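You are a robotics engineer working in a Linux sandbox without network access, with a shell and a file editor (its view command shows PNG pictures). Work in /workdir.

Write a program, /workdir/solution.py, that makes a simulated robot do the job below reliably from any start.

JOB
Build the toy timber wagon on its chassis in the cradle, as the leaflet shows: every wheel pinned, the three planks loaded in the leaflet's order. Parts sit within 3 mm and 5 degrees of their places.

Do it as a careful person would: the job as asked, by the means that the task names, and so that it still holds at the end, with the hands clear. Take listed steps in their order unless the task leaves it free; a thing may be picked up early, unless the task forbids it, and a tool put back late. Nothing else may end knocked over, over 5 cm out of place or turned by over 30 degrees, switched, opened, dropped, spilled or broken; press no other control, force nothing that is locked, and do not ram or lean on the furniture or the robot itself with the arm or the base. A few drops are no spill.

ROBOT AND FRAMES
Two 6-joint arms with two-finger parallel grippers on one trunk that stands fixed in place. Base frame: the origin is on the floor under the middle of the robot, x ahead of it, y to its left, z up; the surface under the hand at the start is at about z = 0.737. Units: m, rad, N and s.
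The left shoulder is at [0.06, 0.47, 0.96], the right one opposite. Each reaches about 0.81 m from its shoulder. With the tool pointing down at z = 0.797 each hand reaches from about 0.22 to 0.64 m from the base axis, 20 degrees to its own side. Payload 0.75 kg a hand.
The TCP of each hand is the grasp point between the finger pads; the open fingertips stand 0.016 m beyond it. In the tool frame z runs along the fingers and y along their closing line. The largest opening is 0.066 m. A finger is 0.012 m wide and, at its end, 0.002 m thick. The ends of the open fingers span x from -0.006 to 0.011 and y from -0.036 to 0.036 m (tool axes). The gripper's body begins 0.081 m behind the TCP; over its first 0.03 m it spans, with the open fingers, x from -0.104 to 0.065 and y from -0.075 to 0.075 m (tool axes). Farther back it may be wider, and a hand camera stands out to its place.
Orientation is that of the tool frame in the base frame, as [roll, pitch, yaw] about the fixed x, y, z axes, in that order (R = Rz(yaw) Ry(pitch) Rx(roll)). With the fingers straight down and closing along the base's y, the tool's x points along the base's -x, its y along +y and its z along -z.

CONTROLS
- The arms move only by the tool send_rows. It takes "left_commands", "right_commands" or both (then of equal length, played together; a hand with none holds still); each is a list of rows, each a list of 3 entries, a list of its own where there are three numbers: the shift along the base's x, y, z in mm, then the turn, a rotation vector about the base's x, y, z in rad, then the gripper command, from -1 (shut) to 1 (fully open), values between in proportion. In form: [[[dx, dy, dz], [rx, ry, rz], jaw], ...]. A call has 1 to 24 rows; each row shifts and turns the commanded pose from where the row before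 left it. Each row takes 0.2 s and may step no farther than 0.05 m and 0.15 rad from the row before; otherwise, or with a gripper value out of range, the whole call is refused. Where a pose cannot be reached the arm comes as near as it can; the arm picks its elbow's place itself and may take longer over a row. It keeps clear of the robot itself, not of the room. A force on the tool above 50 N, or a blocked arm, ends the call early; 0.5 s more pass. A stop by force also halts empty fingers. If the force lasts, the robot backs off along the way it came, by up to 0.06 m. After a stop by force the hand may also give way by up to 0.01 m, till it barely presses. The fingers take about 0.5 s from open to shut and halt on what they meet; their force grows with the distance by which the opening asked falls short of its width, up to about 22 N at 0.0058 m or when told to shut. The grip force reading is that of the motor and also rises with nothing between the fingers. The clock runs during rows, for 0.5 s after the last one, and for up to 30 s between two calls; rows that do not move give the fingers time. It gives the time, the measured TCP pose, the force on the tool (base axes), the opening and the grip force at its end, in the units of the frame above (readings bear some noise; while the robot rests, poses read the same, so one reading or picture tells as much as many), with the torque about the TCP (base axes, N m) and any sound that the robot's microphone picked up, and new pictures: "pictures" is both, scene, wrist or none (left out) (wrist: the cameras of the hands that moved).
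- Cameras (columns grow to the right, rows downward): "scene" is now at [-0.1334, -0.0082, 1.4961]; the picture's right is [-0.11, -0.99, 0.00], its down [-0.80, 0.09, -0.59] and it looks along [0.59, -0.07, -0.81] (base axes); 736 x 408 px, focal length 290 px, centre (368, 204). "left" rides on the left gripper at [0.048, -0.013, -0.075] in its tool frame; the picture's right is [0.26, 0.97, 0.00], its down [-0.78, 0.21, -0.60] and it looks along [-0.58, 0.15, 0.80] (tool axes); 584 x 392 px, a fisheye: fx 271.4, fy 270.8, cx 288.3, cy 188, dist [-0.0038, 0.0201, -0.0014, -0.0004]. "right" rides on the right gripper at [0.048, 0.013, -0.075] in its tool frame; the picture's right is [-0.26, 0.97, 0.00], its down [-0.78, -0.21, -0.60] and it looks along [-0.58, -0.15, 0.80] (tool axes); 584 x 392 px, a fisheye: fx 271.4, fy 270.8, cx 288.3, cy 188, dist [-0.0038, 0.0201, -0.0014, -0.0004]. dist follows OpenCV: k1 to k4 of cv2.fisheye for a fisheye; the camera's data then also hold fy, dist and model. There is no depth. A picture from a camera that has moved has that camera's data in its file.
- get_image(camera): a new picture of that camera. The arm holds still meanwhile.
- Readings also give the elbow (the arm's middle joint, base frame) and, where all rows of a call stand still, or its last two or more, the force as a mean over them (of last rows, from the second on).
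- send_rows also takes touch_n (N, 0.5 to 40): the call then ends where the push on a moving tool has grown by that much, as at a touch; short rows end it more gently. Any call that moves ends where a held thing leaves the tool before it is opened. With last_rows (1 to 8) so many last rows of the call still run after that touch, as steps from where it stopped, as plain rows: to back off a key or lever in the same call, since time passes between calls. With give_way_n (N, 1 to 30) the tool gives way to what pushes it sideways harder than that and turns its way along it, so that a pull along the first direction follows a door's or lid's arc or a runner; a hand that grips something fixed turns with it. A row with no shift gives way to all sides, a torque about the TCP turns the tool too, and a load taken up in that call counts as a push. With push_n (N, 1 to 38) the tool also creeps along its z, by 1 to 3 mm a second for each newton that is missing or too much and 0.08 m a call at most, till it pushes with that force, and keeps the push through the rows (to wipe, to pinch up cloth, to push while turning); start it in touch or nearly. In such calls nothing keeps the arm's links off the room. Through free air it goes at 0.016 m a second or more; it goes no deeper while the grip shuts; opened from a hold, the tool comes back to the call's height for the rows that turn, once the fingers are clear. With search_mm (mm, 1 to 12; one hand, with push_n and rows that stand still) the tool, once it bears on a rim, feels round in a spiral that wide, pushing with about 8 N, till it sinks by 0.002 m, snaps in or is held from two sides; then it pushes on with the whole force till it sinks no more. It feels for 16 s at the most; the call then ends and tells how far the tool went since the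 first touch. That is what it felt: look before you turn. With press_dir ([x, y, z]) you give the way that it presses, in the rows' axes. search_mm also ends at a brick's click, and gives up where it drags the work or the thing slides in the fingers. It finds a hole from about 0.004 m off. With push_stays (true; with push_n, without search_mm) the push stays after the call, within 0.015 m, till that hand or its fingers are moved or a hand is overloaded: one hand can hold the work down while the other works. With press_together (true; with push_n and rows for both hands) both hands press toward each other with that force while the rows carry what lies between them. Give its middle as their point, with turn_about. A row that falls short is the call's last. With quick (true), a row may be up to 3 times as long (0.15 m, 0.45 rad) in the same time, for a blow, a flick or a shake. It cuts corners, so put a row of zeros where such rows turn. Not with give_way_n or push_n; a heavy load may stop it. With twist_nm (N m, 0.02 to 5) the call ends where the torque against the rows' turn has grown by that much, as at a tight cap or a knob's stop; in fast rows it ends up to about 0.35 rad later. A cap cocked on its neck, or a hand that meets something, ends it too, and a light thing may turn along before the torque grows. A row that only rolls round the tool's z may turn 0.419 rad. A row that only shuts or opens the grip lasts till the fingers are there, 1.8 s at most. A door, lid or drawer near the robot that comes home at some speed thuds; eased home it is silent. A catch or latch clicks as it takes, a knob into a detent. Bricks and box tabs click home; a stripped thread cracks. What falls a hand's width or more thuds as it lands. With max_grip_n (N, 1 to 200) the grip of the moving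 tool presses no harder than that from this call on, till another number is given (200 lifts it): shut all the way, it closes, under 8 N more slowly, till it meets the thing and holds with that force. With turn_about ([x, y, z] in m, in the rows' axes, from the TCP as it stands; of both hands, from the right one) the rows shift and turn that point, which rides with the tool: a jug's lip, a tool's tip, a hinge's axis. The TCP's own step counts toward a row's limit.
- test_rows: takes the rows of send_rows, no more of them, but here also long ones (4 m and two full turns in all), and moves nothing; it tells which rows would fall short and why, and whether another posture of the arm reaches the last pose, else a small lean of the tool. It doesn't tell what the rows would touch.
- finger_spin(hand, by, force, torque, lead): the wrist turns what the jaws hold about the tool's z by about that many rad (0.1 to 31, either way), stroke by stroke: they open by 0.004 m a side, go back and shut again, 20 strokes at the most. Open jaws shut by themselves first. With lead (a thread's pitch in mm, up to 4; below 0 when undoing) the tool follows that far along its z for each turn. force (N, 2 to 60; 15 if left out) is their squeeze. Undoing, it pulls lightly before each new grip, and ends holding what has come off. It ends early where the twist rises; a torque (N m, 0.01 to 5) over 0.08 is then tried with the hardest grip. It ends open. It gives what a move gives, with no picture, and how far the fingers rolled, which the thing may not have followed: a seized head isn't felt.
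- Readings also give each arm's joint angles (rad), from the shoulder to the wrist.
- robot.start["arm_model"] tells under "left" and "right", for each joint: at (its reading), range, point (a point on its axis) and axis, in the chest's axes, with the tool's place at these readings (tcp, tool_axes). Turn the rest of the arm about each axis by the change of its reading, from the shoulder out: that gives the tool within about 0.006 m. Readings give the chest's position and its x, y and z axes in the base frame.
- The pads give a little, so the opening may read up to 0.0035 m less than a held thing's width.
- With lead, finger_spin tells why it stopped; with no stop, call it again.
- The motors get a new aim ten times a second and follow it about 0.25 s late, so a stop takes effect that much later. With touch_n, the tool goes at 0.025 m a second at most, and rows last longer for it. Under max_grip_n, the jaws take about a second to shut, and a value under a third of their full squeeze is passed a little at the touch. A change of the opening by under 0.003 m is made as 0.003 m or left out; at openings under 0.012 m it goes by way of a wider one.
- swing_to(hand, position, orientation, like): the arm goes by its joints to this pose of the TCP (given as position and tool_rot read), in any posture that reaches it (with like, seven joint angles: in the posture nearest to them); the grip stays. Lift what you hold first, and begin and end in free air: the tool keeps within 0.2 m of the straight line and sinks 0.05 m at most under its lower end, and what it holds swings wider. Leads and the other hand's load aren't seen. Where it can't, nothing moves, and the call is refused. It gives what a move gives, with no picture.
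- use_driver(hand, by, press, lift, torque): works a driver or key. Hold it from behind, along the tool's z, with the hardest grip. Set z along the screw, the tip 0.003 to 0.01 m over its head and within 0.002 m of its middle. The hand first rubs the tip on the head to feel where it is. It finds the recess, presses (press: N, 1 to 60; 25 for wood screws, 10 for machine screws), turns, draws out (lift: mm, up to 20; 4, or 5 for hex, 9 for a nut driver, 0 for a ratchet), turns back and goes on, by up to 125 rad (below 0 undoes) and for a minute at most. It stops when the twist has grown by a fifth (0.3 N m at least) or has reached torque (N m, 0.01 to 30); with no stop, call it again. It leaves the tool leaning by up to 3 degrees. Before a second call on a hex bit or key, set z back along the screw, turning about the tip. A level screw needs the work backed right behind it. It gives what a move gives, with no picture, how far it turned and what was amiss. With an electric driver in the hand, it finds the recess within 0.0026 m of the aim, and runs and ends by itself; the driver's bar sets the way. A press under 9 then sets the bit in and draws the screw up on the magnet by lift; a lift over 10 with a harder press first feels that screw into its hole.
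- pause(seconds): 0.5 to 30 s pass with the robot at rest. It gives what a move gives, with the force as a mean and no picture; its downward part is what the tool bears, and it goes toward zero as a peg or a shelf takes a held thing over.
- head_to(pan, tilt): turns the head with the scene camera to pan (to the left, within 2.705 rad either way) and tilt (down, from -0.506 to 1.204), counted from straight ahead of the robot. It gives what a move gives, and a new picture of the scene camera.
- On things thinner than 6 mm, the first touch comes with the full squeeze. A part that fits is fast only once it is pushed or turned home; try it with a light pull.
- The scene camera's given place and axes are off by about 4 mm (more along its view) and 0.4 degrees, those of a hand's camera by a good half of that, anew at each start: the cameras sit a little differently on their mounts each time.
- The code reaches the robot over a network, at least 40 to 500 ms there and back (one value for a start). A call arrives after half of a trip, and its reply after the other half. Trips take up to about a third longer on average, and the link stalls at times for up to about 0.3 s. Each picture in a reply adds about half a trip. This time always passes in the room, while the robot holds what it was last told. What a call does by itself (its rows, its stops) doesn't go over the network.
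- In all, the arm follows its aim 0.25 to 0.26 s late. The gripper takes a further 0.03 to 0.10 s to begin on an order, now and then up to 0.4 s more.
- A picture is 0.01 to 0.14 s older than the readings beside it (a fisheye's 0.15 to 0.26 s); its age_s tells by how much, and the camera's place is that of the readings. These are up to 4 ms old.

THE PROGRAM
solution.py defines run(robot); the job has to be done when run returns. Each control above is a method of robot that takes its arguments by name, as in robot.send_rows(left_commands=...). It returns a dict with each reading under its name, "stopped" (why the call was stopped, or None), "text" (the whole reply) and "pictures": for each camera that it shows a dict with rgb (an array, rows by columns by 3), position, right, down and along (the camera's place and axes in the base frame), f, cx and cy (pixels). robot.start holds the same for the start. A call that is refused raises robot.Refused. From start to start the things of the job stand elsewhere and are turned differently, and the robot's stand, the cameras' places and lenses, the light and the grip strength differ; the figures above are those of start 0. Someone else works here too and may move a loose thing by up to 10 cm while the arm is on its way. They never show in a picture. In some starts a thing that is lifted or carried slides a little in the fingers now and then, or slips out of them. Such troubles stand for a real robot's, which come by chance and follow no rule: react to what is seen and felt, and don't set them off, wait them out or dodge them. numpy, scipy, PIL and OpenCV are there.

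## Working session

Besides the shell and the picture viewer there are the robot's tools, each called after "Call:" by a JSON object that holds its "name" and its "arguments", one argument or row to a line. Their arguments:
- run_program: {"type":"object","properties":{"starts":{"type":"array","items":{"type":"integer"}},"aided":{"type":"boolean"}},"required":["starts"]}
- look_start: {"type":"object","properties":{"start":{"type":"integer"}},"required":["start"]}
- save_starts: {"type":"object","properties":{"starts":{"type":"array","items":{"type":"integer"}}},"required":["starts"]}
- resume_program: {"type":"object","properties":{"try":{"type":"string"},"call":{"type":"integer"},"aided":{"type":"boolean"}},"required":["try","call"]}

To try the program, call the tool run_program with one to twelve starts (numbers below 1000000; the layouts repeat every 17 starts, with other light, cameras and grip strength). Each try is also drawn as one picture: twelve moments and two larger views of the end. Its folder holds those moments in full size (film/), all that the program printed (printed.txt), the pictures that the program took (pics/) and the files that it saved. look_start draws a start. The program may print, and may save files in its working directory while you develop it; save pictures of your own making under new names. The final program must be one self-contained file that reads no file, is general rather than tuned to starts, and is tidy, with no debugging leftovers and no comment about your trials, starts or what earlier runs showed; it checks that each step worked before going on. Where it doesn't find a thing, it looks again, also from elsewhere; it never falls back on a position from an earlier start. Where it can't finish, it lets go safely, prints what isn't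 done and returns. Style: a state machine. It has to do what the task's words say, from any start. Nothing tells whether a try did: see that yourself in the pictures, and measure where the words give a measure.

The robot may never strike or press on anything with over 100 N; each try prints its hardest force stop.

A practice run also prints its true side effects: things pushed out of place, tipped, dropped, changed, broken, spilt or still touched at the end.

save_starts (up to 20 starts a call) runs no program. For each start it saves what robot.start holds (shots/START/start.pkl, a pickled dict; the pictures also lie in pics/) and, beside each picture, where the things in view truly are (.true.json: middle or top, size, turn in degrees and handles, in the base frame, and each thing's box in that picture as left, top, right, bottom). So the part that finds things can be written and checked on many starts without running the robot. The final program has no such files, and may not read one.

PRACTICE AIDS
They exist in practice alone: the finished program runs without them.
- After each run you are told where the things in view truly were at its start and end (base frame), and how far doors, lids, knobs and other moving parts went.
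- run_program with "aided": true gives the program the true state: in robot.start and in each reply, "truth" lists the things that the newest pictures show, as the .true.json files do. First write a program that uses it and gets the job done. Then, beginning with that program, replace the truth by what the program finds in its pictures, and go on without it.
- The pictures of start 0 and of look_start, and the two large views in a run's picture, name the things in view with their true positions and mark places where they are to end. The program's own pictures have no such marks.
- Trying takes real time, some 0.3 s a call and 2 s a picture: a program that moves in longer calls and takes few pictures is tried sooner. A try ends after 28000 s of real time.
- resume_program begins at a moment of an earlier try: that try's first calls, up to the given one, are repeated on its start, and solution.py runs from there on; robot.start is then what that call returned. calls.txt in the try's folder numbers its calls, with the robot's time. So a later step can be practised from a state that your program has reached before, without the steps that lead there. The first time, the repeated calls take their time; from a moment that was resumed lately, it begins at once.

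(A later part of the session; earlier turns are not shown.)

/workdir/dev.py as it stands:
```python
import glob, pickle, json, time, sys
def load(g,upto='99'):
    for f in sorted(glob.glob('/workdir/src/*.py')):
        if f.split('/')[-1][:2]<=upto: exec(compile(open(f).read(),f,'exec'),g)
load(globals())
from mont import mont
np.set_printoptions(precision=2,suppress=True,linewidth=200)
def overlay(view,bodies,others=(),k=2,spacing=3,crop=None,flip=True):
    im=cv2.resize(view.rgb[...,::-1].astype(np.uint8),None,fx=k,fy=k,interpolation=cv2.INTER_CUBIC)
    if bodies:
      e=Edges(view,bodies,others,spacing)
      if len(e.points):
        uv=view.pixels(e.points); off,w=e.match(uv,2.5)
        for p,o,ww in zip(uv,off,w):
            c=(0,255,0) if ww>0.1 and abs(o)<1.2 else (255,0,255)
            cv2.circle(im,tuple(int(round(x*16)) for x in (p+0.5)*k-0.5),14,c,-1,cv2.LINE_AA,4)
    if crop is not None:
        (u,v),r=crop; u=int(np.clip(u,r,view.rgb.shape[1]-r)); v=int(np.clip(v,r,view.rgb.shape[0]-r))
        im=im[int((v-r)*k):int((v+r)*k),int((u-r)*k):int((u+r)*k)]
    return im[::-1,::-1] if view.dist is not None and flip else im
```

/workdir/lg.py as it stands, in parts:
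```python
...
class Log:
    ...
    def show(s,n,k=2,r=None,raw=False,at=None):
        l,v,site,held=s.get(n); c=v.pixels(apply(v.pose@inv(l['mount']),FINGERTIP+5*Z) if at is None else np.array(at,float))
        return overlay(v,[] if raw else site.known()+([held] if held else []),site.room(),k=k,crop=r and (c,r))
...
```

```bash
cd /workdir && cat > show.sh <<'E'
#!/bin/bash
# show.sh run from to [exclude-regex]
awk -v a=$2 -v b=$3 '$1>=a && $1<=b' /workdir/runs/$1/dev.txt | grep -v "${4:-truth}" | sed 's/trim \[[^]]*\]//; s/  */ /g; s/\[ /[/g; s/ \]/]/g' | cut -c1-170
E
chmod +x show.sh; ./show.sh 012_start6 118 160 "sight\|==" ; echo; ./show.sh 012_start6 262 263; echo; ./show.sh 012_start4 56 120 "sight\|mv\|==  *[cir]"; ./show.sh 012_start14 40 50; python3 lg.py 012_start14 2 1.5 0 50 50r
```

```text
118 watch 0.76/351 0.40/55 0.91/119 fix [-0.1 1.9 -0.1] inhand [0.1 -0.1 -0.6 0.7 -0.2 0.1] gap 12.8 F [0.7 0.8 -1.3]
119 mv 16 miss [-0.2 -2. -0.7] F [-2.8 -2.9 0.]
120 watch 0.78/267 0.91/119 0.92/120 fix [0. 1.5 0.1] inhand [0.1 -0.1 -0.6 0.7 -0.2 0.1] gap 12.8 F [-2.8 -2.9 0.]
121 mv 5 miss [-0.8 -0.2 -1.5] F [-3.3 -2.8 0.6]
122 mv 5 miss [0.7 -1. 0.3] F [-3.2 -3.8 -0.4]
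123 watch 0.73/233 0.94/123 0.93/121 fix [0.1 1.8 0.3] inhand [0.1 -0.1 -0.6 0.7 -0.2 0.1] gap 12.8 F [-3.2 -3.8 -0.4]
123 off [0.2 0.2 40.8 -0.2 0.3 -0.6] depth 44.8 0.80/154
124 mv 14 miss [0.7 0.4 -0.1] F [-2.4 -5.1 0.2]
125 watch 0.76/228 0.66/86 0.73/95 fix [-2.1 0.4 0.5] inhand [0.1 -0.1 -0.6 0.7 -0.2 0.1] gap 12.8 F [-2.4 -5.1 0.2]
125 off [-0.1 -0.2 0.6 0.2 0.1 0.1] depth 44.8 0.82/118
127 mv 8 miss [-0.3 1. 0.3] F [-0.9 0.1 -2.1]
128 large wheel [0. 197.7 36.4] -> rear left wheel left cost 0.28 grip 0 open 26 toolz [-0.3 -0. -10.]
130 mv 34 miss [-0.1 0.2 2.1] F [0.9 -0.6 1.7]
131 mv 20 miss [-0.9 0.2 -0.6] F [-1.8 1. 0.8]
133 mv 4 miss [-1.5 1.8 -1.2] F [-0.5 0.1 0.4]
135 mv 4 miss [0.5 0.3 -0.6] F [0.2 -0. 1.1]
137 mv 6 miss [0.2 -0.4 0.3] F [1. 0.2 -1.7]
138 watch 0.91/393 0.72/114 0.83/124 fix [-0.8 0.3 0.] inhand [0.5 0.2 0. 1. 0. -0.1] gap 12.5 F [1. 0.2 -1.7]
139 mv 19 miss [0.7 -1.6 -0.1] F [-2.4 3.2 1.3]
140 watch 0.96/440 0.82/115 0.95/145 fix [-0.9 0.4 0.1] inhand [0.5 -0. -1.2 0.7 0.3 -0.2] gap 12.5 F [-2.4 3.2 1.3]
141 mv 5 miss [-0.4 1. -1.1] F [0. 1. 0.9]
142 mv 5 miss [1.4 0.9 -0.] F [-1.1 2.3 0.2]
143 watch 0.89/383 0.90/124 0.90/123 fix [-0.6 0.3 0.2] inhand [0.5 -0. -1.2 0.7 0.3 -0.2] gap 12.5 F [-1.1 2.3 0.2]
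143 off [0.8 0. 41.5 0.2 -0.2 0.3] depth 44.8 0.89/213
144 mv 4 miss [2.3 5.4 -0.1] F [-5.5 5.7 3.1]
145 watch 0.84/366 0.90/125 0.89/122 fix [-1.5 0.8 -0.] inhand [0.5 -0. -1.2 0.7 0.3 -0.2] gap 12.5 F [-5.5 5.7 3.1]
145 off [1. 0.2 41.4 0.7 -1. 0.5] depth 44.8 0.88/212
146 mv 2 miss [-0.6 -0.4 1.] F [2. -2.6 -2.1]
147 mv 10 miss [1.9 2.5 -0.3] F [-3.1 4.3 2.8]
148 watch 0.85/366 0.91/127 0.90/123 fix [-1.6 0.9 0.2] inhand [0.5 -0. -1.2 0.7 0.3 -0.2] gap 12.5 F [-3.1 4.3 2.8]
148 off [1.5 0.4 42.6 -0. -0.2 0.1] depth 44.8 0.87/214
149 mv 2 miss [0.8 0.3 0.5] F [2.1 -3.2 -1.8]
150 mv 10 miss [1.3 2.4 -0.8] F [-3.5 4.5 1.2]
151 watch 0.84/366 0.90/125 0.90/123 fix [-1.7 1. 0.1] inhand [0.5 -0. -1.2 0.7 0.3 -0.2] gap 12.5 F [-3.5 4.5 1.2]
151 off [1.2 1.2 42.5 0.3 -0.3 0.2] depth 44.8 0.88/210
152 mv 2 miss [-0.1 0.1 -1.1] F [2.4 -3.1 -1.9]
153 mv 10 miss [-0.4 0.8 -0.5] F [-1.9 2.8 -0.4]
154 watch 0.86/365 0.90/125 0.89/122 fix [-1.7 1. 0.1] inhand [0.5 -0. -1.2 0.7 0.3 -0.2] gap 12.5 F [-1.9 2.8 -0.4]
154 off [-0.5 0.7 40.8 0.3 -0.2 0.1] depth 44.8 0.90/211
155 mv 14 miss [0.9 -2.5 0.7] F [1. 1.2 -0.8]
156 watch 0.86/320 0.64/77 0.76/103 fix [-4. 3.7 -0.2] inhand [0.5 0.4 0. 0.6 -0.2 -0.2] gap 12.5 F [1. 1.2 -0.8]
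156 off [0.7 0.8 -0. 0.2 0.4 -0.1] depth 44.8 0.88/159
158 mv 8 miss [0. 0. 0.1] F [0.6 -0.4 -1.9]
159 linchpin [-130.8 -40.9 5.7] -> rear right linchpin right cost 1.07 grip 4 open 24 toolz [5.8 -0. -8.2]

263 mv 8 miss [-0.5 -0.4 -1.] F [1.5 2.4 -1.5]

61 watch 0.90/319 0.68/102 0.86/128 fix [-0.4 0.2 -0.3] inhand [-1.2 -0. 0.2 -0.2 -0.5 -0.] gap 13.2 F [0.7 -0.7 -2.4]
64 watch 0.83/511 0.78/112 0.78/113 fix [-0.8 -0.5 0.5] inhand [-1.2 -0. 0.2 -0.2 -0.5 -0.] gap 13.2 F [-1.4 2.4 1.4]
67 watch 0.80/275 0.70/101 0.70/102 fix [-0.9 -0.9 0.2] inhand [-1.2 -0. 0.2 -0.2 -0.5 -0.] gap 13.2 F [-4.8 4.6 4.4]
67 off [1.2 1.2 43. 0.1 -0.4 -0.1] depth 45.9 0.97/143
72 watch 0.80/279 0.70/102 0.72/104 fix [-1.1 -0.6 0.3] inhand [-1.2 -0. 0.2 -0.2 -0.5 -0.] gap 13.2 F [-1.3 1.9 1.1]
72 off [0.4 1.4 43.8 -0. 0.3 0.] depth 45.9 0.97/145
74 watch 0.80/274 0.69/99 0.72/104 fix [-1.1 -0.6 0.2] inhand [-1.2 -0. 0.2 -0.2 -0.5 -0.] gap 13.2 F [-2.7 3.6 1.6]
74 off [1.1 1.3 43.1 0.1 -0.5 0.2] depth 45.9 0.97/142
79 watch 0.80/276 0.73/105 0.72/104 fix [-1.1 -0.7 0.2] inhand [-1.2 -0. 0.2 -0.2 -0.5 -0.] gap 13.2 F [-1. 1.4 -0.7]
79 off [0.3 1. 42.5 0.2 -0.2 0.4] depth 45.9 0.97/146
81 watch 0.68/229 0.69/100 0.68/99 fix [-0.4 -0.6 -0.2] inhand [-1.2 -0. 0.2 -0.2 -0.5 -0.] gap 13.2 F [-6.9 5.9 4.2]
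81 off [1.1 0.5 41.9 1.4 -0.9 0.3] depth 45.9 0.98/142
83 watch 0.74/252 0.81/116 0.79/114 fix [-6.1 5.4 0.4] inhand [-1.2 -0. 0.2 -0.2 -0.5 -0.] gap 13.2 F [1.2 4.4 0.]
83 off [-0.5 -0.2 7. -0.8 0. 0.] depth 45.9 0.80/155
85 watch 0.81/277 0.76/110 0.79/115 fix [-6.2 6. 0.5] inhand [-1.2 -0. 0.2 -0.2 -0.5 -0.] gap 13.2 F [-0.8 4.9 0.9]
85 off [-0.2 0.3 -0.5 0.1 0.1 0.1] depth 45.9 0.93/178
88 == pick clock 177 cpu 17
88 large wheel [0. -202.3 37.3] -> rear right wheel right cost 0.07 grip 0 open 27 toolz [-0.3 -0. -10.]
98 watch 0.75/299 0.73/102 0.92/131 fix [-5.1 5.4 -0.6] inhand [-0.4 -0.2 -0.4 -0.8 0.2 0.2] gap 13.2 F [-0. 0.1 -1.5]
100 watch 0.75/310 0.78/111 0.88/121 fix [-5. 4.4 -0.4] inhand [-0.4 -0.2 -0.4 -0.8 0.2 0.2] gap 13.2 F [-1.7 -2.7 0.7]
104 watch 0.71/256 0.89/127 0.90/128 fix [-4.9 4.2 -0.3] inhand [-0.4 -0.2 -0.4 -0.8 0.2 0.2] gap 13.2 F [-1.1 -2. -0.3]
104 off [0.5 0.4 41.7 -0.3 0. -0.2] depth 45.9 0.97/203
106 watch 0.70/237 0.86/115 0.88/118 fix [-5.2 4.6 -0.1] inhand [-0.4 -0.2 -0.4 -0.8 0.2 0.2] gap 13.2 F [-0.8 -3.5 -1.7]
106 off [0.6 -0.3 -0.2 -0.2 -0.4 0.1] depth 45.9 0.99/198
109 == pick clock 217 cpu 19
109 large wheel [0. 202.3 37.3] -> rear left wheel left cost 5.46 grip 0 open 27 toolz [2.4 -0. -9.7]
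120 watch 0.93/288 0.82/119 0.85/124 fix [-6. 5.1 0.1] inhand [-0.3 0. -1.1 0.6 -0.4 -0.] gap 13.2 F [0.2 -0.5 -2.4]
120 == put_aside clock 239 cpu 20
120 Traceback (most recent call last):
41 mv 28 miss [-0.3 2.7 -0.6] F [-1.6 -1.8 0.8]
42 watch 0.84/214 0.97/97 0.97/97 fix [0.4 -1.6 -1.] inhand [1.4 -0. 0.7 0.2 -0.2 -0.1] gap 35.0 F [-1.6 -1.8 0.8]
43 mv 6 miss [-0.1 0.9 0.8] F [0.5 0. 0.9]
44 watch 0.85/168 0.97/97 0.98/99 fix [0.5 -1.8 -0.9] inhand [1.4 -0. 0.7 0.2 -0.2 -0.1] gap 35.0 F [0.5 0. 0.9]
45 mv 2 miss [-0.2 -0.1 0.7] F [-0.4 -1.1 2.1]
47 mv 8 miss [0. -0.6 -0.2] F [-0.3 0.8 -0.9]
48 sight 0.90/278 0.97/108 fix [0.1 -1.6 -1.] d [-0. -0.3 -0.1] [-0.3 -0. 0.3] rel [-3.7 1.7 31.9] F [-0.3 0.8 -0.9] true-seen [2.1 3.7 0.1] tilt 90
48 == choose clock 119 cpu 12
48 == pick clock 119 cpu 13
48 bolster [-37.7 -125.1 9.9] -> None right cost 0.33 grip 8 open 34 toolz [2.6 -0.4 -9.7]
49 mv 13 miss [-0. -1.8 -1.4] F [-1.8 -2.1 -0.1]
50 Traceback (most recent call last):
```

View /workdir/v/a.png

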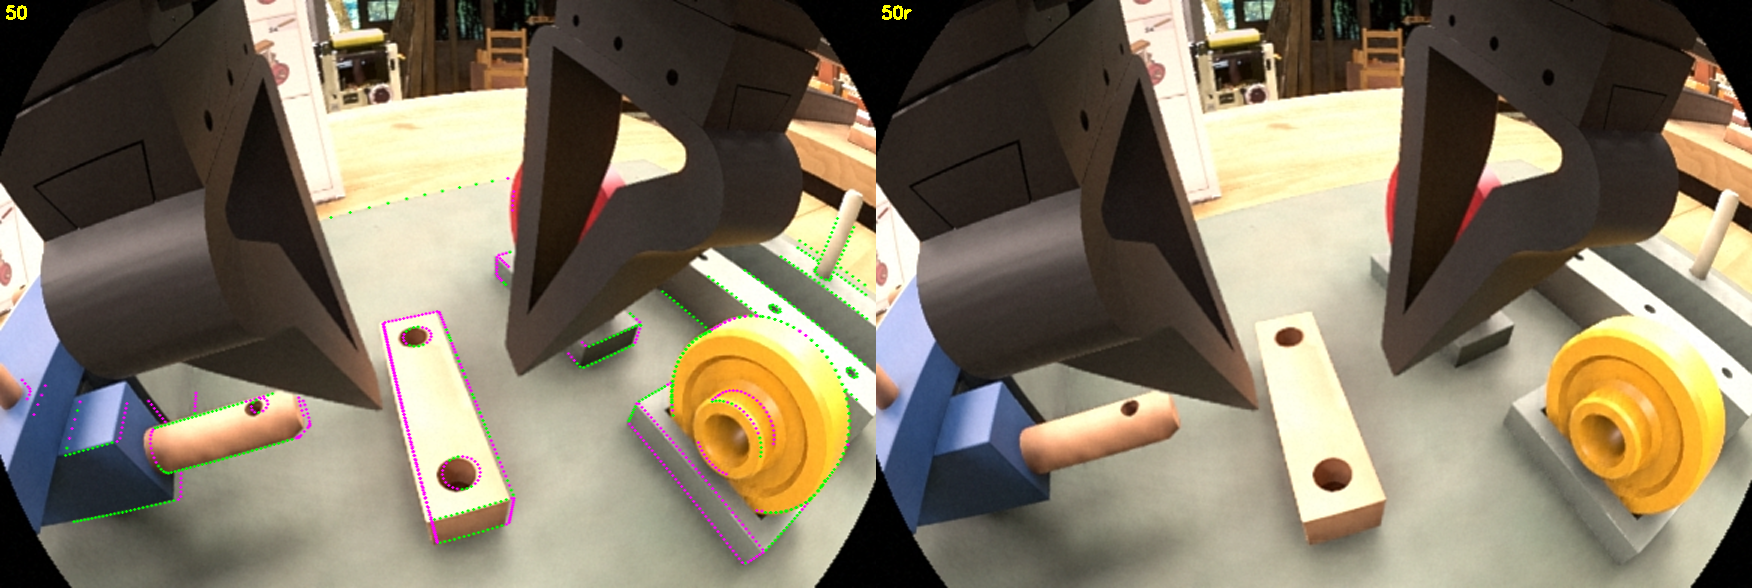

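```bash
cd /workdir && wc src/*.py && ls && ls runs | tail -20
```

```text
   17    80   463 src/00_head.py
  178  1008  6692 src/10_geom.py
   81   666  4131 src/20_model.py
  134  1173  7008 src/25_kit.py
  219  1495 11636 src/30_vision.py
   80   551  4039 src/40_kin.py
   76   380  3346 src/45_site.py
  198  1157  9907 src/50_arm.py
  124   788  6278 src/60_survey.py
  110   752  6341 src/65_find.py
  108   668  5344 src/70_plan.py
  152   763  6065 src/75_handle.py
   93   341  3616 src/90_main.py
 1570  9822 74866 total
data
dev.py
exp
lay.py
lg.py
mk.sh
mont.py
old
pics
runs
shots
show.sh
solution.py
src
start0
sv.py
t11.py
t12.py
t13.py
t14.py
t15.py
t16.py
t17.py
t18.py
t19.py
tr.py
v
005_start12
005_start14
005_start9
006_start12
006_start14
007_start12
008_start12
009_start0
009_start13
009_start5
009_start9
010_start4
010_start6
011_start12
011_start14
011_start4
011_start6
012_start14
012_start4
012_start6
```

```bash
cd /workdir && cat src/00_head.py src/10_geom.py src/20_model.py src/25_kit.py
```

```text
"""Builds the toy timber wagon on its chassis.

Lengths are in mm. The work frame is that of the jig board: its origin lies on the board between the
stands of the large wheels, x points to the leaflet, y to the left and z up.
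"""
import copy
import functools
import itertools

import cv2
import numpy as np
from scipy.optimize import least_squares
from scipy.spatial.transform import Rotation

RNG = np.random.default_rng(0)
DEG = np.pi / 180
X, Y, Z = np.eye(3)


# ---------------------------------------------------------------- geometry

def pose(p=(0, 0, 0), R=None):
    T = np.eye(4)
    T[:3, 3] = p
    if R is not None:
        T[:3, :3] = R
    return T


def rot(v):
    return cv2.Rodrigues(np.asarray(v, float))[0]


def rotvec(R):
    return Rotation.from_matrix(R[:3, :3]).as_rotvec()


def turn(axis, degrees):
    return pose(R=rot(axis * degrees * DEG))


def inv(T):
    return pose(-T[:3, 3] @ T[:3, :3], T[:3, :3].T)


def apply(T, P):
    if T.ndim > 2:
        return P @ np.swapaxes(T[:, :3, :3], 1, 2) + T[:, None, :3, 3]
    return np.asarray(P) @ T[:3, :3].T + T[:3, 3]


def unit(v):
    return v / (np.linalg.norm(v, axis=-1, keepdims=True) + 1e-12)


def norm(v):
    return np.linalg.norm(v, axis=-1)


def angle(a, b):
    return np.arccos(np.clip(unit(a) @ unit(b), -1, 1)) / DEG


def from_twist(d):
    return pose(d[:3], rot(d[3:]))


def to_twist(T):
    return np.r_[T[:3, 3], rotvec(T)]


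def swing(a, b):
    """The least rotation that takes direction a to direction b."""
    axis = np.cross(a, b)
    if norm(axis) < 1e-9:
        axis = np.cross(a, (0.6, 0.8, 0.1))
    return rot(unit(axis) * angle(a, b) * DEG)


def about(point, R):
    return pose(point - R @ point, R)


def blend(A, B, share):
    R = rot(rotvec(B[:3, :3] @ A[:3, :3].T) * share) @ A[:3, :3]
    return pose(A[:3, 3] + (B[:3, 3] - A[:3, 3]) * share, R)


def ramp(x, easy, hard):
    """A cost that is 0 on the easy side of one value, grows to 1 at the hard one and is endless beyond."""
    share = np.maximum((x - easy) / (hard - easy), 0)
    return np.where(share > 1, np.inf, share ** 2)


def along(a, b, step):
    """Evenly spread points on a segment, with its direction at each."""
    n = int(np.clip(norm(b - a) / step + 0.5, 1, 60))
    return a + np.outer((np.arange(n) + 0.5) / n, b - a), np.tile(unit(b - a), (n, 1))


class Block:
    """A convex solid with six faces. Its corners are numbered by the bits of their x, y and z side."""
    FACES = np.array([(0, 1, 3, 2), (4, 6, 7, 5), (0, 4, 5, 1), (2, 3, 7, 6), (0, 2, 6, 4), (1, 5, 7, 3)])
    EDGES = [(i, i | bit) for i in range(8) for bit in (1, 2, 4) if not i & bit]

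    def __init__(self, paint, corners):
        self.paint, self.corners = paint, np.asarray(corners, float)
        self.centre = self.corners.mean(0)
        self.radius = norm(self.corners - self.centre).max()
        quads = self.corners[self.FACES]
        normals = unit(np.cross(quads[:, 2] - quads[:, 0], quads[:, 3] - quads[:, 1]))
        self.normals = normals * np.sign((normals * (quads.mean(1) - self.centre)).sum(1))[:, None]
        self.offsets = (self.normals * quads.mean(1)).sum(1)

    def hit(self, eye, rays):
        slope = rays @ self.normals.T
        t = (self.offsets - self.normals @ eye) / np.where(slope == 0, 1e-12, slope)
        enter = np.where(slope < 0, t, -np.inf)
        near, far = enter.max(1), np.where(slope >= 0, t, np.inf).min(1)
        return np.where((near < far) & (near > 0), near, np.inf), self.normals[enter.argmax(1)]

    def outline(self, eye, step):
        return [along(self.corners[i], self.corners[j], step) for i, j in self.EDGES]

    def skin(self, steps):
        """Points all over the faces."""
        sides = [norm(self.corners[bit] - self.corners[0]) for bit in (4, 2, 1)]
        u = np.array(list(itertools.product(*[np.linspace(0, 1, int(a / b) + 2) for a, b in zip(sides, steps)])))
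        u = u[((u == 0) | (u == 1)).any(1)]
        bits = np.array(list(itertools.product((0, 1), repeat=3)))
        return np.where(bits, u[:, None], 1 - u[:, None]).prod(-1) @ self.corners


class Cone:
    """A cone frustum from point a with radius ra to point b with radius rb."""

    def __init__(self, paint, a, b, ra, rb):
        self.paint, self.a, self.b, self.ra, self.rb = paint, np.asarray(a, float), np.asarray(b, float), ra, rb
        self.length, self.axis = norm(self.b - self.a), unit(self.b - self.a)
        self.taper = (rb - ra) / self.length
        self.centre, self.radius = (self.a + self.b) / 2, np.hypot(self.length / 2, max(ra, rb))

    def hit(self, eye, rays):
        h, dh = (eye - self.a) @ self.axis, rays @ self.axis + 1e-12
        side, dside = eye - self.a - h * self.axis, rays - np.outer(dh, self.axis)
        r, dr = self.ra + self.taper * h, self.taper * dh
        qa, qb = (dside ** 2).sum(1) - dr ** 2 + 1e-12, dside @ side - r * dr
        root = qb ** 2 - qa * (side @ side - r ** 2)
        t = (-qb - np.sqrt(np.maximum(root, 0))) / qa
        normal = unit(unit(side + t[:, None] * dside) - self.taper * self.axis)
        t = np.where((root > 0) & (t > 0) & (abs(h + t * dh - self.length / 2) <= self.length / 2), t, np.inf)
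        if not 0 < h < self.length:
            level, rim, way = (0, self.ra, -1) if h <= 0 else (self.length, self.rb, 1)
            cap = (level - h) / dh
            on = (cap > 0) & (norm(side + cap[:, None] * dside) < rim)
            t[on], normal[on] = cap[on], way * self.axis
        return t, normal

    def outline(self, eye, step):
        h = (eye - self.a) @ self.axis
        side = eye - self.a - h * self.axis + 1e-6 * np.cross(self.axis, (0.6, 0.8, 0.1))
        u = unit(side)
        v = np.cross(self.axis, u)
        lines = []
        for middle, r in ((self.a, self.ra), (self.b, self.rb))[int(self.length < 0.3):]:
            n = int(np.clip(2 * np.pi * r / step, 8, 90))
            c, s = np.cos(np.arange(n) * 2 * np.pi / n)[:, None], np.sin(np.arange(n) * 2 * np.pi / n)[:, None]
            lines.append((middle + r * (c * u + s * v), c * v - s * u))
        c = (self.ra + self.taper * h) / norm(side)
        if abs(c) < 1 and self.length > 0.5 * step:
            for s in (np.sqrt(1 - c * c), -np.sqrt(1 - c * c)):
                lines.append(along(self.a + self.ra * (c * u + s * v), self.b + self.rb * (c * u + s * v), step))
        return lines


def box(paint, xs, ys, zs, scale=1.0):
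    return [Block(paint, np.array(list(itertools.product(xs, ys, zs))) * scale)]


def lathe(paint, origin, axis, profile, scale=1.0):
    """Turned solids from a profile of (place along the axis, radius) pairs."""
    return [Cone(paint, (origin + axis * h0) * scale, (origin + axis * h1) * scale, r0 * scale, r1 * scale)
            for (h0, r0), (h1, r1) in zip(profile, profile[1:]) if h1 > h0]


def hole(origin, axis, radius, scale):
    return lathe("hole", origin, axis, [(-0.1, radius), (0.05, radius)], scale)


class Body:
    def __init__(self, name, solids, place=None):
        self.name, self.solids, self.pose = name, solids, place

    def moved(self, place):
        return Body(self.name, self.solids, place)


# ---------------------------------------------------------------- models of the kit and the hand
# The kit's sizes are those of its drawing; one scale, measured at the start, applies to all of them.

LENS_CIRCLE = 290
COLOURS = {"room": (120, 110, 100), "robot": (40, 38, 38), "finger": (42, 40, 38), "board": (126, 138, 119),
           "fixture": (140, 151, 135), "bench": (211, 185, 128), "paper": (218, 212, 195), "blue": (85, 110, 165),
           "wood": (220, 187, 140), "hole": (55, 37, 24), "yellow": (200, 158, 36), "red": (168, 48, 40),
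           "pin": (107, 78, 60), "stake": (205, 196, 172), "dark": (143, 104, 80), "pale": (238, 225, 180),
           "reddish": (212, 142, 94)}
PAINT = {name: number for number, name in enumerate(COLOURS)}
TINTS = np.log(np.array(list(COLOURS.values())) + 14.0) @ np.array([(0.3, 1, 0), (0.5, -1, -1), (0.2, 0, 1)])
TINT_WEIGHT = np.array([0.45, 1, 1])

AXLES = ((-38, 32), (98, 40))
AXLE_END, SHOULDER, PIN_HOLE, DECK, STAKE_HOLE = 89, 42, 78, 66, 28.5
RACK_X, PIN_RACK, STAKE_RACK, RACK_TOP = (-115, -70, -25, 20), -275, -340, 24
BOARD_X, BOARD_Y, BENCH = (-185, 155), (-430, 430), -12
ORIGIN = np.zeros(3)
FINGERTIP = np.array([3.8, 0, 16])
WIDEST = 66


def chassis_solids(s):
    solids = box("blue", (-72, 132), (-22, 22), (52, DECK), s) + box("blue", (-102, -72), (-8, 8), (54, 64), s)
    solids += hole((-93, 0, 64), Z, 3, s)
    for x, z in AXLES:
        solids += box("blue", (x - 11, x + 11), (-SHOULDER, SHOULDER), (z - 11, 52), s)
        for side in (1, -1):
            solids += lathe("wood", (x, 0, z), side * Y, [(SHOULDER, 7), (AXLE_END - 4, 7), (AXLE_END, 4.8)], s)
            solids += hole((x, side * PIN_HOLE, z + 7), Z, 2.5, s)
            solids += lathe("wood", (x, side * 12, DECK), Z, [(0, 4), (8, 4), (12, 2.8)], s)
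    return solids


def jig_solids(s):
    solids = box("board", BOARD_X, BOARD_Y, (BENCH, 0), s) + box("fixture", (-18, 78), (-22, 22), (0, 52), s)
    for side in (1, -1):
        solids += box("fixture", (-10, 70), (side * 22.5, side * 34), (0, 62), s)
        for x, half in ((-100, 33), (0, 36.6)):
            solids += box("fixture", (x - half, x + half), (side * 190, side * 220), (0, 12), s)
    for y in (PIN_RACK, STAKE_RACK):
        solids += box("fixture", (-133, 38), (y - 13, y + 13), (0, RACK_TOP), s)
    for x in RACK_X:
        solids += hole((x, PIN_RACK, RACK_TOP), Z, 2.7, s) + hole((x, STAKE_RACK, RACK_TOP), Z, 5.3, s)
    return solids


def room_solids():
    """The bench and the slope on which the leaflet stands, around the board's first place."""
    slope = [(x + 0.55 * (z - BENCH), y, z) for x in (195, 260) for y in (-300, 300) for z in (BENCH, 270)]
    return box("bench", (-208, 550), (-590, 590), (-60, BENCH)) + [Block("paper", slope)]


def stand_solids():
    """The robot's own plate and the feet of its arms, in the base frame."""
    solids = box("robot", (-300, 170), (-620, 620), (780, 833))
    return solids + sum((lathe("robot", (60, side * 470, 833), Z, [(0, 85), (160, 70)]) for side in (1, -1)), [])


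def finger_solids(gap, paint="robot", grow=0.0):
    sections = ((-45, (-22.4, 21.2), (5.7, 27.4)), (FINGERTIP[2] + grow, (-1.2, 8.8), (0, 1.5)))
    return [Block(paint, [(xs[i] + grow * (2 * i - 1), side * (gap / 2 + ys[j] + grow * (2 * j - 1)), z)
                          for i in (0, 1) for j in (0, 1) for z, xs, ys in sections]) for side in (1, -1)]


def palm_solids(gap):
    """The roots of the fingers and the rail that they run on."""
    solids = box("robot", (-27, 27), (-75, 75), (-103, -78))
    for side in (1, -1):
        solids += box("robot", (-25, 29), (side * (gap / 2 + 4.5), side * (gap / 2 + 30)), (-78, -44))
    return solids


def housing_solids(side):
    """The two cameras on a hand, and its motors up to the wrist."""
    return (box("robot", (42, 65), (side * 3, side * 27), (-95, -69))
            + box("robot", (27, 50), (side * 3, side * 18), (-103, -85))
            + box("robot", (-104, -55), (-22, 22), (-133, -95)) + box("robot", (-55, -20), (-15, 15), (-125, -100))
            + box("robot", (-25, 32), (-20, 20), (-215, -103)))


# ---------------------------------------------------------------- the parts and their seats
# A part's origin is the middle of its thickest piece, and it goes into its seat along its own -z.

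class Grip:
    """A way to hold a part. The cost says how ill it suits fitting the part; an endless one is for carrying."""

    def __init__(self, tip, approach, closing, width, cost):
        R = np.array([np.cross(closing, approach), closing, approach]).T
        self.pose, self.width, self.cost = pose(np.array(tip, float) - R @ FINGERTIP, R), width, cost


def slanted(degrees):
    return np.array([np.sin(degrees * DEG), 0, -np.cos(degrees * DEG)])


def rod_grip(height, radius, degrees, way, cost):
    """Fingers across a rod at an angle to it, their far corner level with its far side."""
    c = np.cos(degrees * DEG)
    tip = (max(radius - 0.3 - 5 * abs(c), 0), 0, height - 6 * c)
    return Grip(tip, slanted(degrees), way * Y, 2 * radius, cost)


def all_round(step):
    return [turn(Z, a) for a in range(0, 360, step)]


def either_end(turns):
    return turns + [turn(X, 180) @ T for T in turns]


def resting(height, axis=X, degrees=0):
    return pose((0, 0, height)) @ turn(axis, degrees)


class Kind:
    """A sort of part: its shape, the turns that leave it the same, its grips and the ways it can lie.

    It may be put down in the first few of those ways.
    """

    def __init__(self, name, solids, half, turns, grips, rests, few=1):
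        self.stands = rests[:few]
        self.name, self.solids, self.half, self.grips, self.rests = name, solids, np.array(half), grips, rests
        self.turns, self.paint, self.round = np.array(turns), solids[0].paint, len(turns) > 4
        self.hull = np.vstack([points for solid in solids for points, _ in solid.outline(1e3 * X, 8)])


def wheel_kind(name, paint, r, s):
    profile = [(-14, 12), (-7, 12), (-7, r - 1.5), (-5.5, r), (5.5, r), (7, r - 1.5), (7, 12), (14, 12)]
    grips = [Grip((0.62 * r * s, 0, 0), -X, Z, 14 * s, 0)]
    grips += [Grip((0, 0, 8 * s + 5 * np.sin(a * DEG)), slanted(a), way * Y, 24 * s, 2.5)
              for a in (20, 40, 55) for way in (1, -1)]
    return Kind(name, lathe(paint, ORIGIN, Z, profile, s), np.array([r, r, 14]) * s, either_end(all_round(8)),
                grips, [resting(14 * s), resting(r * s, X, 90), resting(17 * s, X, 19)])


def pin_kind(s):
    profile = [(-28.2, 1.1), (-25.5, 2.45), (-8.3, 2.45), (-8.3, 5.45), (7.3, 5.45), (8.3, 4.45)]
    grips = [rod_grip(1.5, 5.45 * s, a, -1, ((a - 55) / 25) ** 2) for a in (15, 30, 45, 50, 55, 60)]
    grips += [rod_grip(1.5, 5.45 * s, a, 1, 0.3 + (a / 60) ** 2) for a in (0, 15, 30, 45, 55, 62, 70)]
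    grips += [rod_grip(0, 5.45 * s, a, way, np.inf) for a in (75, 90, 105, 120, 135, 150, 180) for way in (1, -1)]
    grips += [Grip((4.5 * s, 0, -10 * s), X, way * Z, 36.5 * s, np.inf) for way in (1, -1)]
    return Kind("linchpin", lathe("pin", ORIGIN, Z, profile, s), np.array([5.45, 5.45, 28.2]) * s, all_round(10),
                grips, [resting(5.45 * s, Y, 90), resting(8.3 * s, Y, 180)])


def stake_kind(s):
    profile = [(-32, 3.5), (-30.5, 5), (30.5, 5), (32, 3.5)]
    grips = [rod_grip((20 - a / 5) * s, 5 * s, a, 1, ((a - 20) / 60) ** 2) for a in (0, 15, 30, 45, 55, 65, 75)]
    grips += [rod_grip(8 * s, 5 * s, a, -1, 0.2) for a in (45, 55, 65, 75)]
    grips += [rod_grip(0, 5 * s, 90, 1, np.inf)]
    return Kind("stake", lathe("stake", ORIGIN, Z, profile, s), np.array([5, 5, 32]) * s,
                either_end(all_round(12)), grips, [resting(5 * s, Y, 90), resting(32 * s)])


def bolster_kind(s):
    solids = box("wood", (-40, 40), (-11, 11), (-10, 10), s)
    for side in (1, -1):
        solids += hole((side * STAKE_HOLE, 0, 10), Z, 5.1, s) + hole((side * 12, 0, -10), -Z, 4.2, s)
    grips = [Grip((x + a / 10, 0, a / 20 - 5), slanted(a), way * Y, 22 * s, (a / 80) ** 2 + (x / 40) ** 2)
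             for a in (0, 15, 30, 40, 50, 60, 68) for x in (0, -12, -24) for way in (1, -1)]
    for roll, width in ((0, 22), (90, 20), (180, 22), (270, 20)):
        R = turn(X, roll)[:3, :3]
        grips += [Grip(R @ (-16, 0, -3), R @ slanted(a), R @ Y * way, width * s, np.inf)
                  for a in (15, 30, 45, 60) for way in (1, -1)]
    rests = [resting(10 * s), resting(40 * s, Y, 90), resting(11 * s, X, 90), resting(10 * s, X, 180)]
    return Kind("bolster", solids, np.array([40, 11, 10]) * s, all_round(180), grips, rests, 2)


def plank_kind(paint, s):
    grips = [Grip((x + a / 10, 0, a / 14 - 4.5), slanted(a), way * Y, 44 * s, (a / 70) ** 2 + (x / 40) ** 2)
             for a in (0, 15, 30, 40, 50, 60) for x in (0, -15, -30) for way in (1, -1)]
    return Kind(paint + " plank", box(paint, (-95, 95), (-22, 22), (-6, 6), s), np.array([95, 22, 6]) * s,
                either_end(all_round(180)), grips, [resting(6 * s)])


class Part(Body):
    """One part of the kit. Its pose is None while it is lost or in a hand."""

    def __init__(self, kind, place=None):
        super().__init__(kind.name, kind.solids, place)
        self.kind, self.seat = kind, None


class Seat:
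    """Where a part belongs on the chassis, and how far it slides from the first touch to there."""

    def __init__(self, name, kind, place, depth):
        self.name, self.kind, self.place, self.depth, self.part = name, kind, place, depth, None


def kit(s):
    """The seats in the leaflet's order, and the parts, with their places in the jig where they have one."""
    def at(x, y, z, axis=X, degrees=0):
        return pose(np.array([x, y, z]) * s) @ turn(axis, degrees)

    pin, bolster, stake = pin_kind(s), bolster_kind(s), stake_kind(s)
    wheels = wheel_kind("small wheel", "yellow", 30, s), wheel_kind("large wheel", "red", 37.8, s)
    planks = [plank_kind(paint, s) for paint in ("dark", "pale", "reddish")]
    ends, sides = list(zip(("front", "rear"), AXLES)), (("right", -1), ("left", 1))
    seats = [Seat(f"{end} {side} wheel", kind, at(x, k * (SHOULDER + 14.5), z, X, -90 * k), 46.5 * s)
             for (end, (x, z)), kind in zip(ends, wheels) for side, k in sides]
    seats += [Seat(f"{end} {side} linchpin", pin, at(x, k * PIN_HOLE, z + 15.3), 20 * s)
              for side, k in sides for end, (x, z) in ends[::-1]]
    seats += [Seat(f"{end} bolster", bolster, at(x, 0, DECK + 10, Z, 90), 12 * s) for end, (x, _) in ends[::-1]]
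    seats += [Seat(f"{end} {side} stake", stake, at(x, k * STAKE_HOLE, DECK + 37), 15 * s)
              for end, (x, _) in ends[::-1] for side, k in sides[::-1]]
    seats += [Seat(kind.name, kind, at(30, 0, DECK + 26 + 12 * i), (49 - 12 * i) * s) for i, kind in enumerate(planks)]
    parts = [Part(kind, at(x, k * 205, kind.half[0] / s, X, 90)) for kind, x in zip(wheels, (-100, 0)) for k in (1, -1)]
    parts += [Part(stake, at(x, STAKE_RACK, 41)) for x in RACK_X]
    parts += map(Part, planks, (at(-50, 290, 14), at(-50, 368.5, 14), at(107, 270, 14, Z, 90)))
    return seats, parts + [Part(pin) for _ in range(4)] + [Part(bolster) for _ in range(2)]
```

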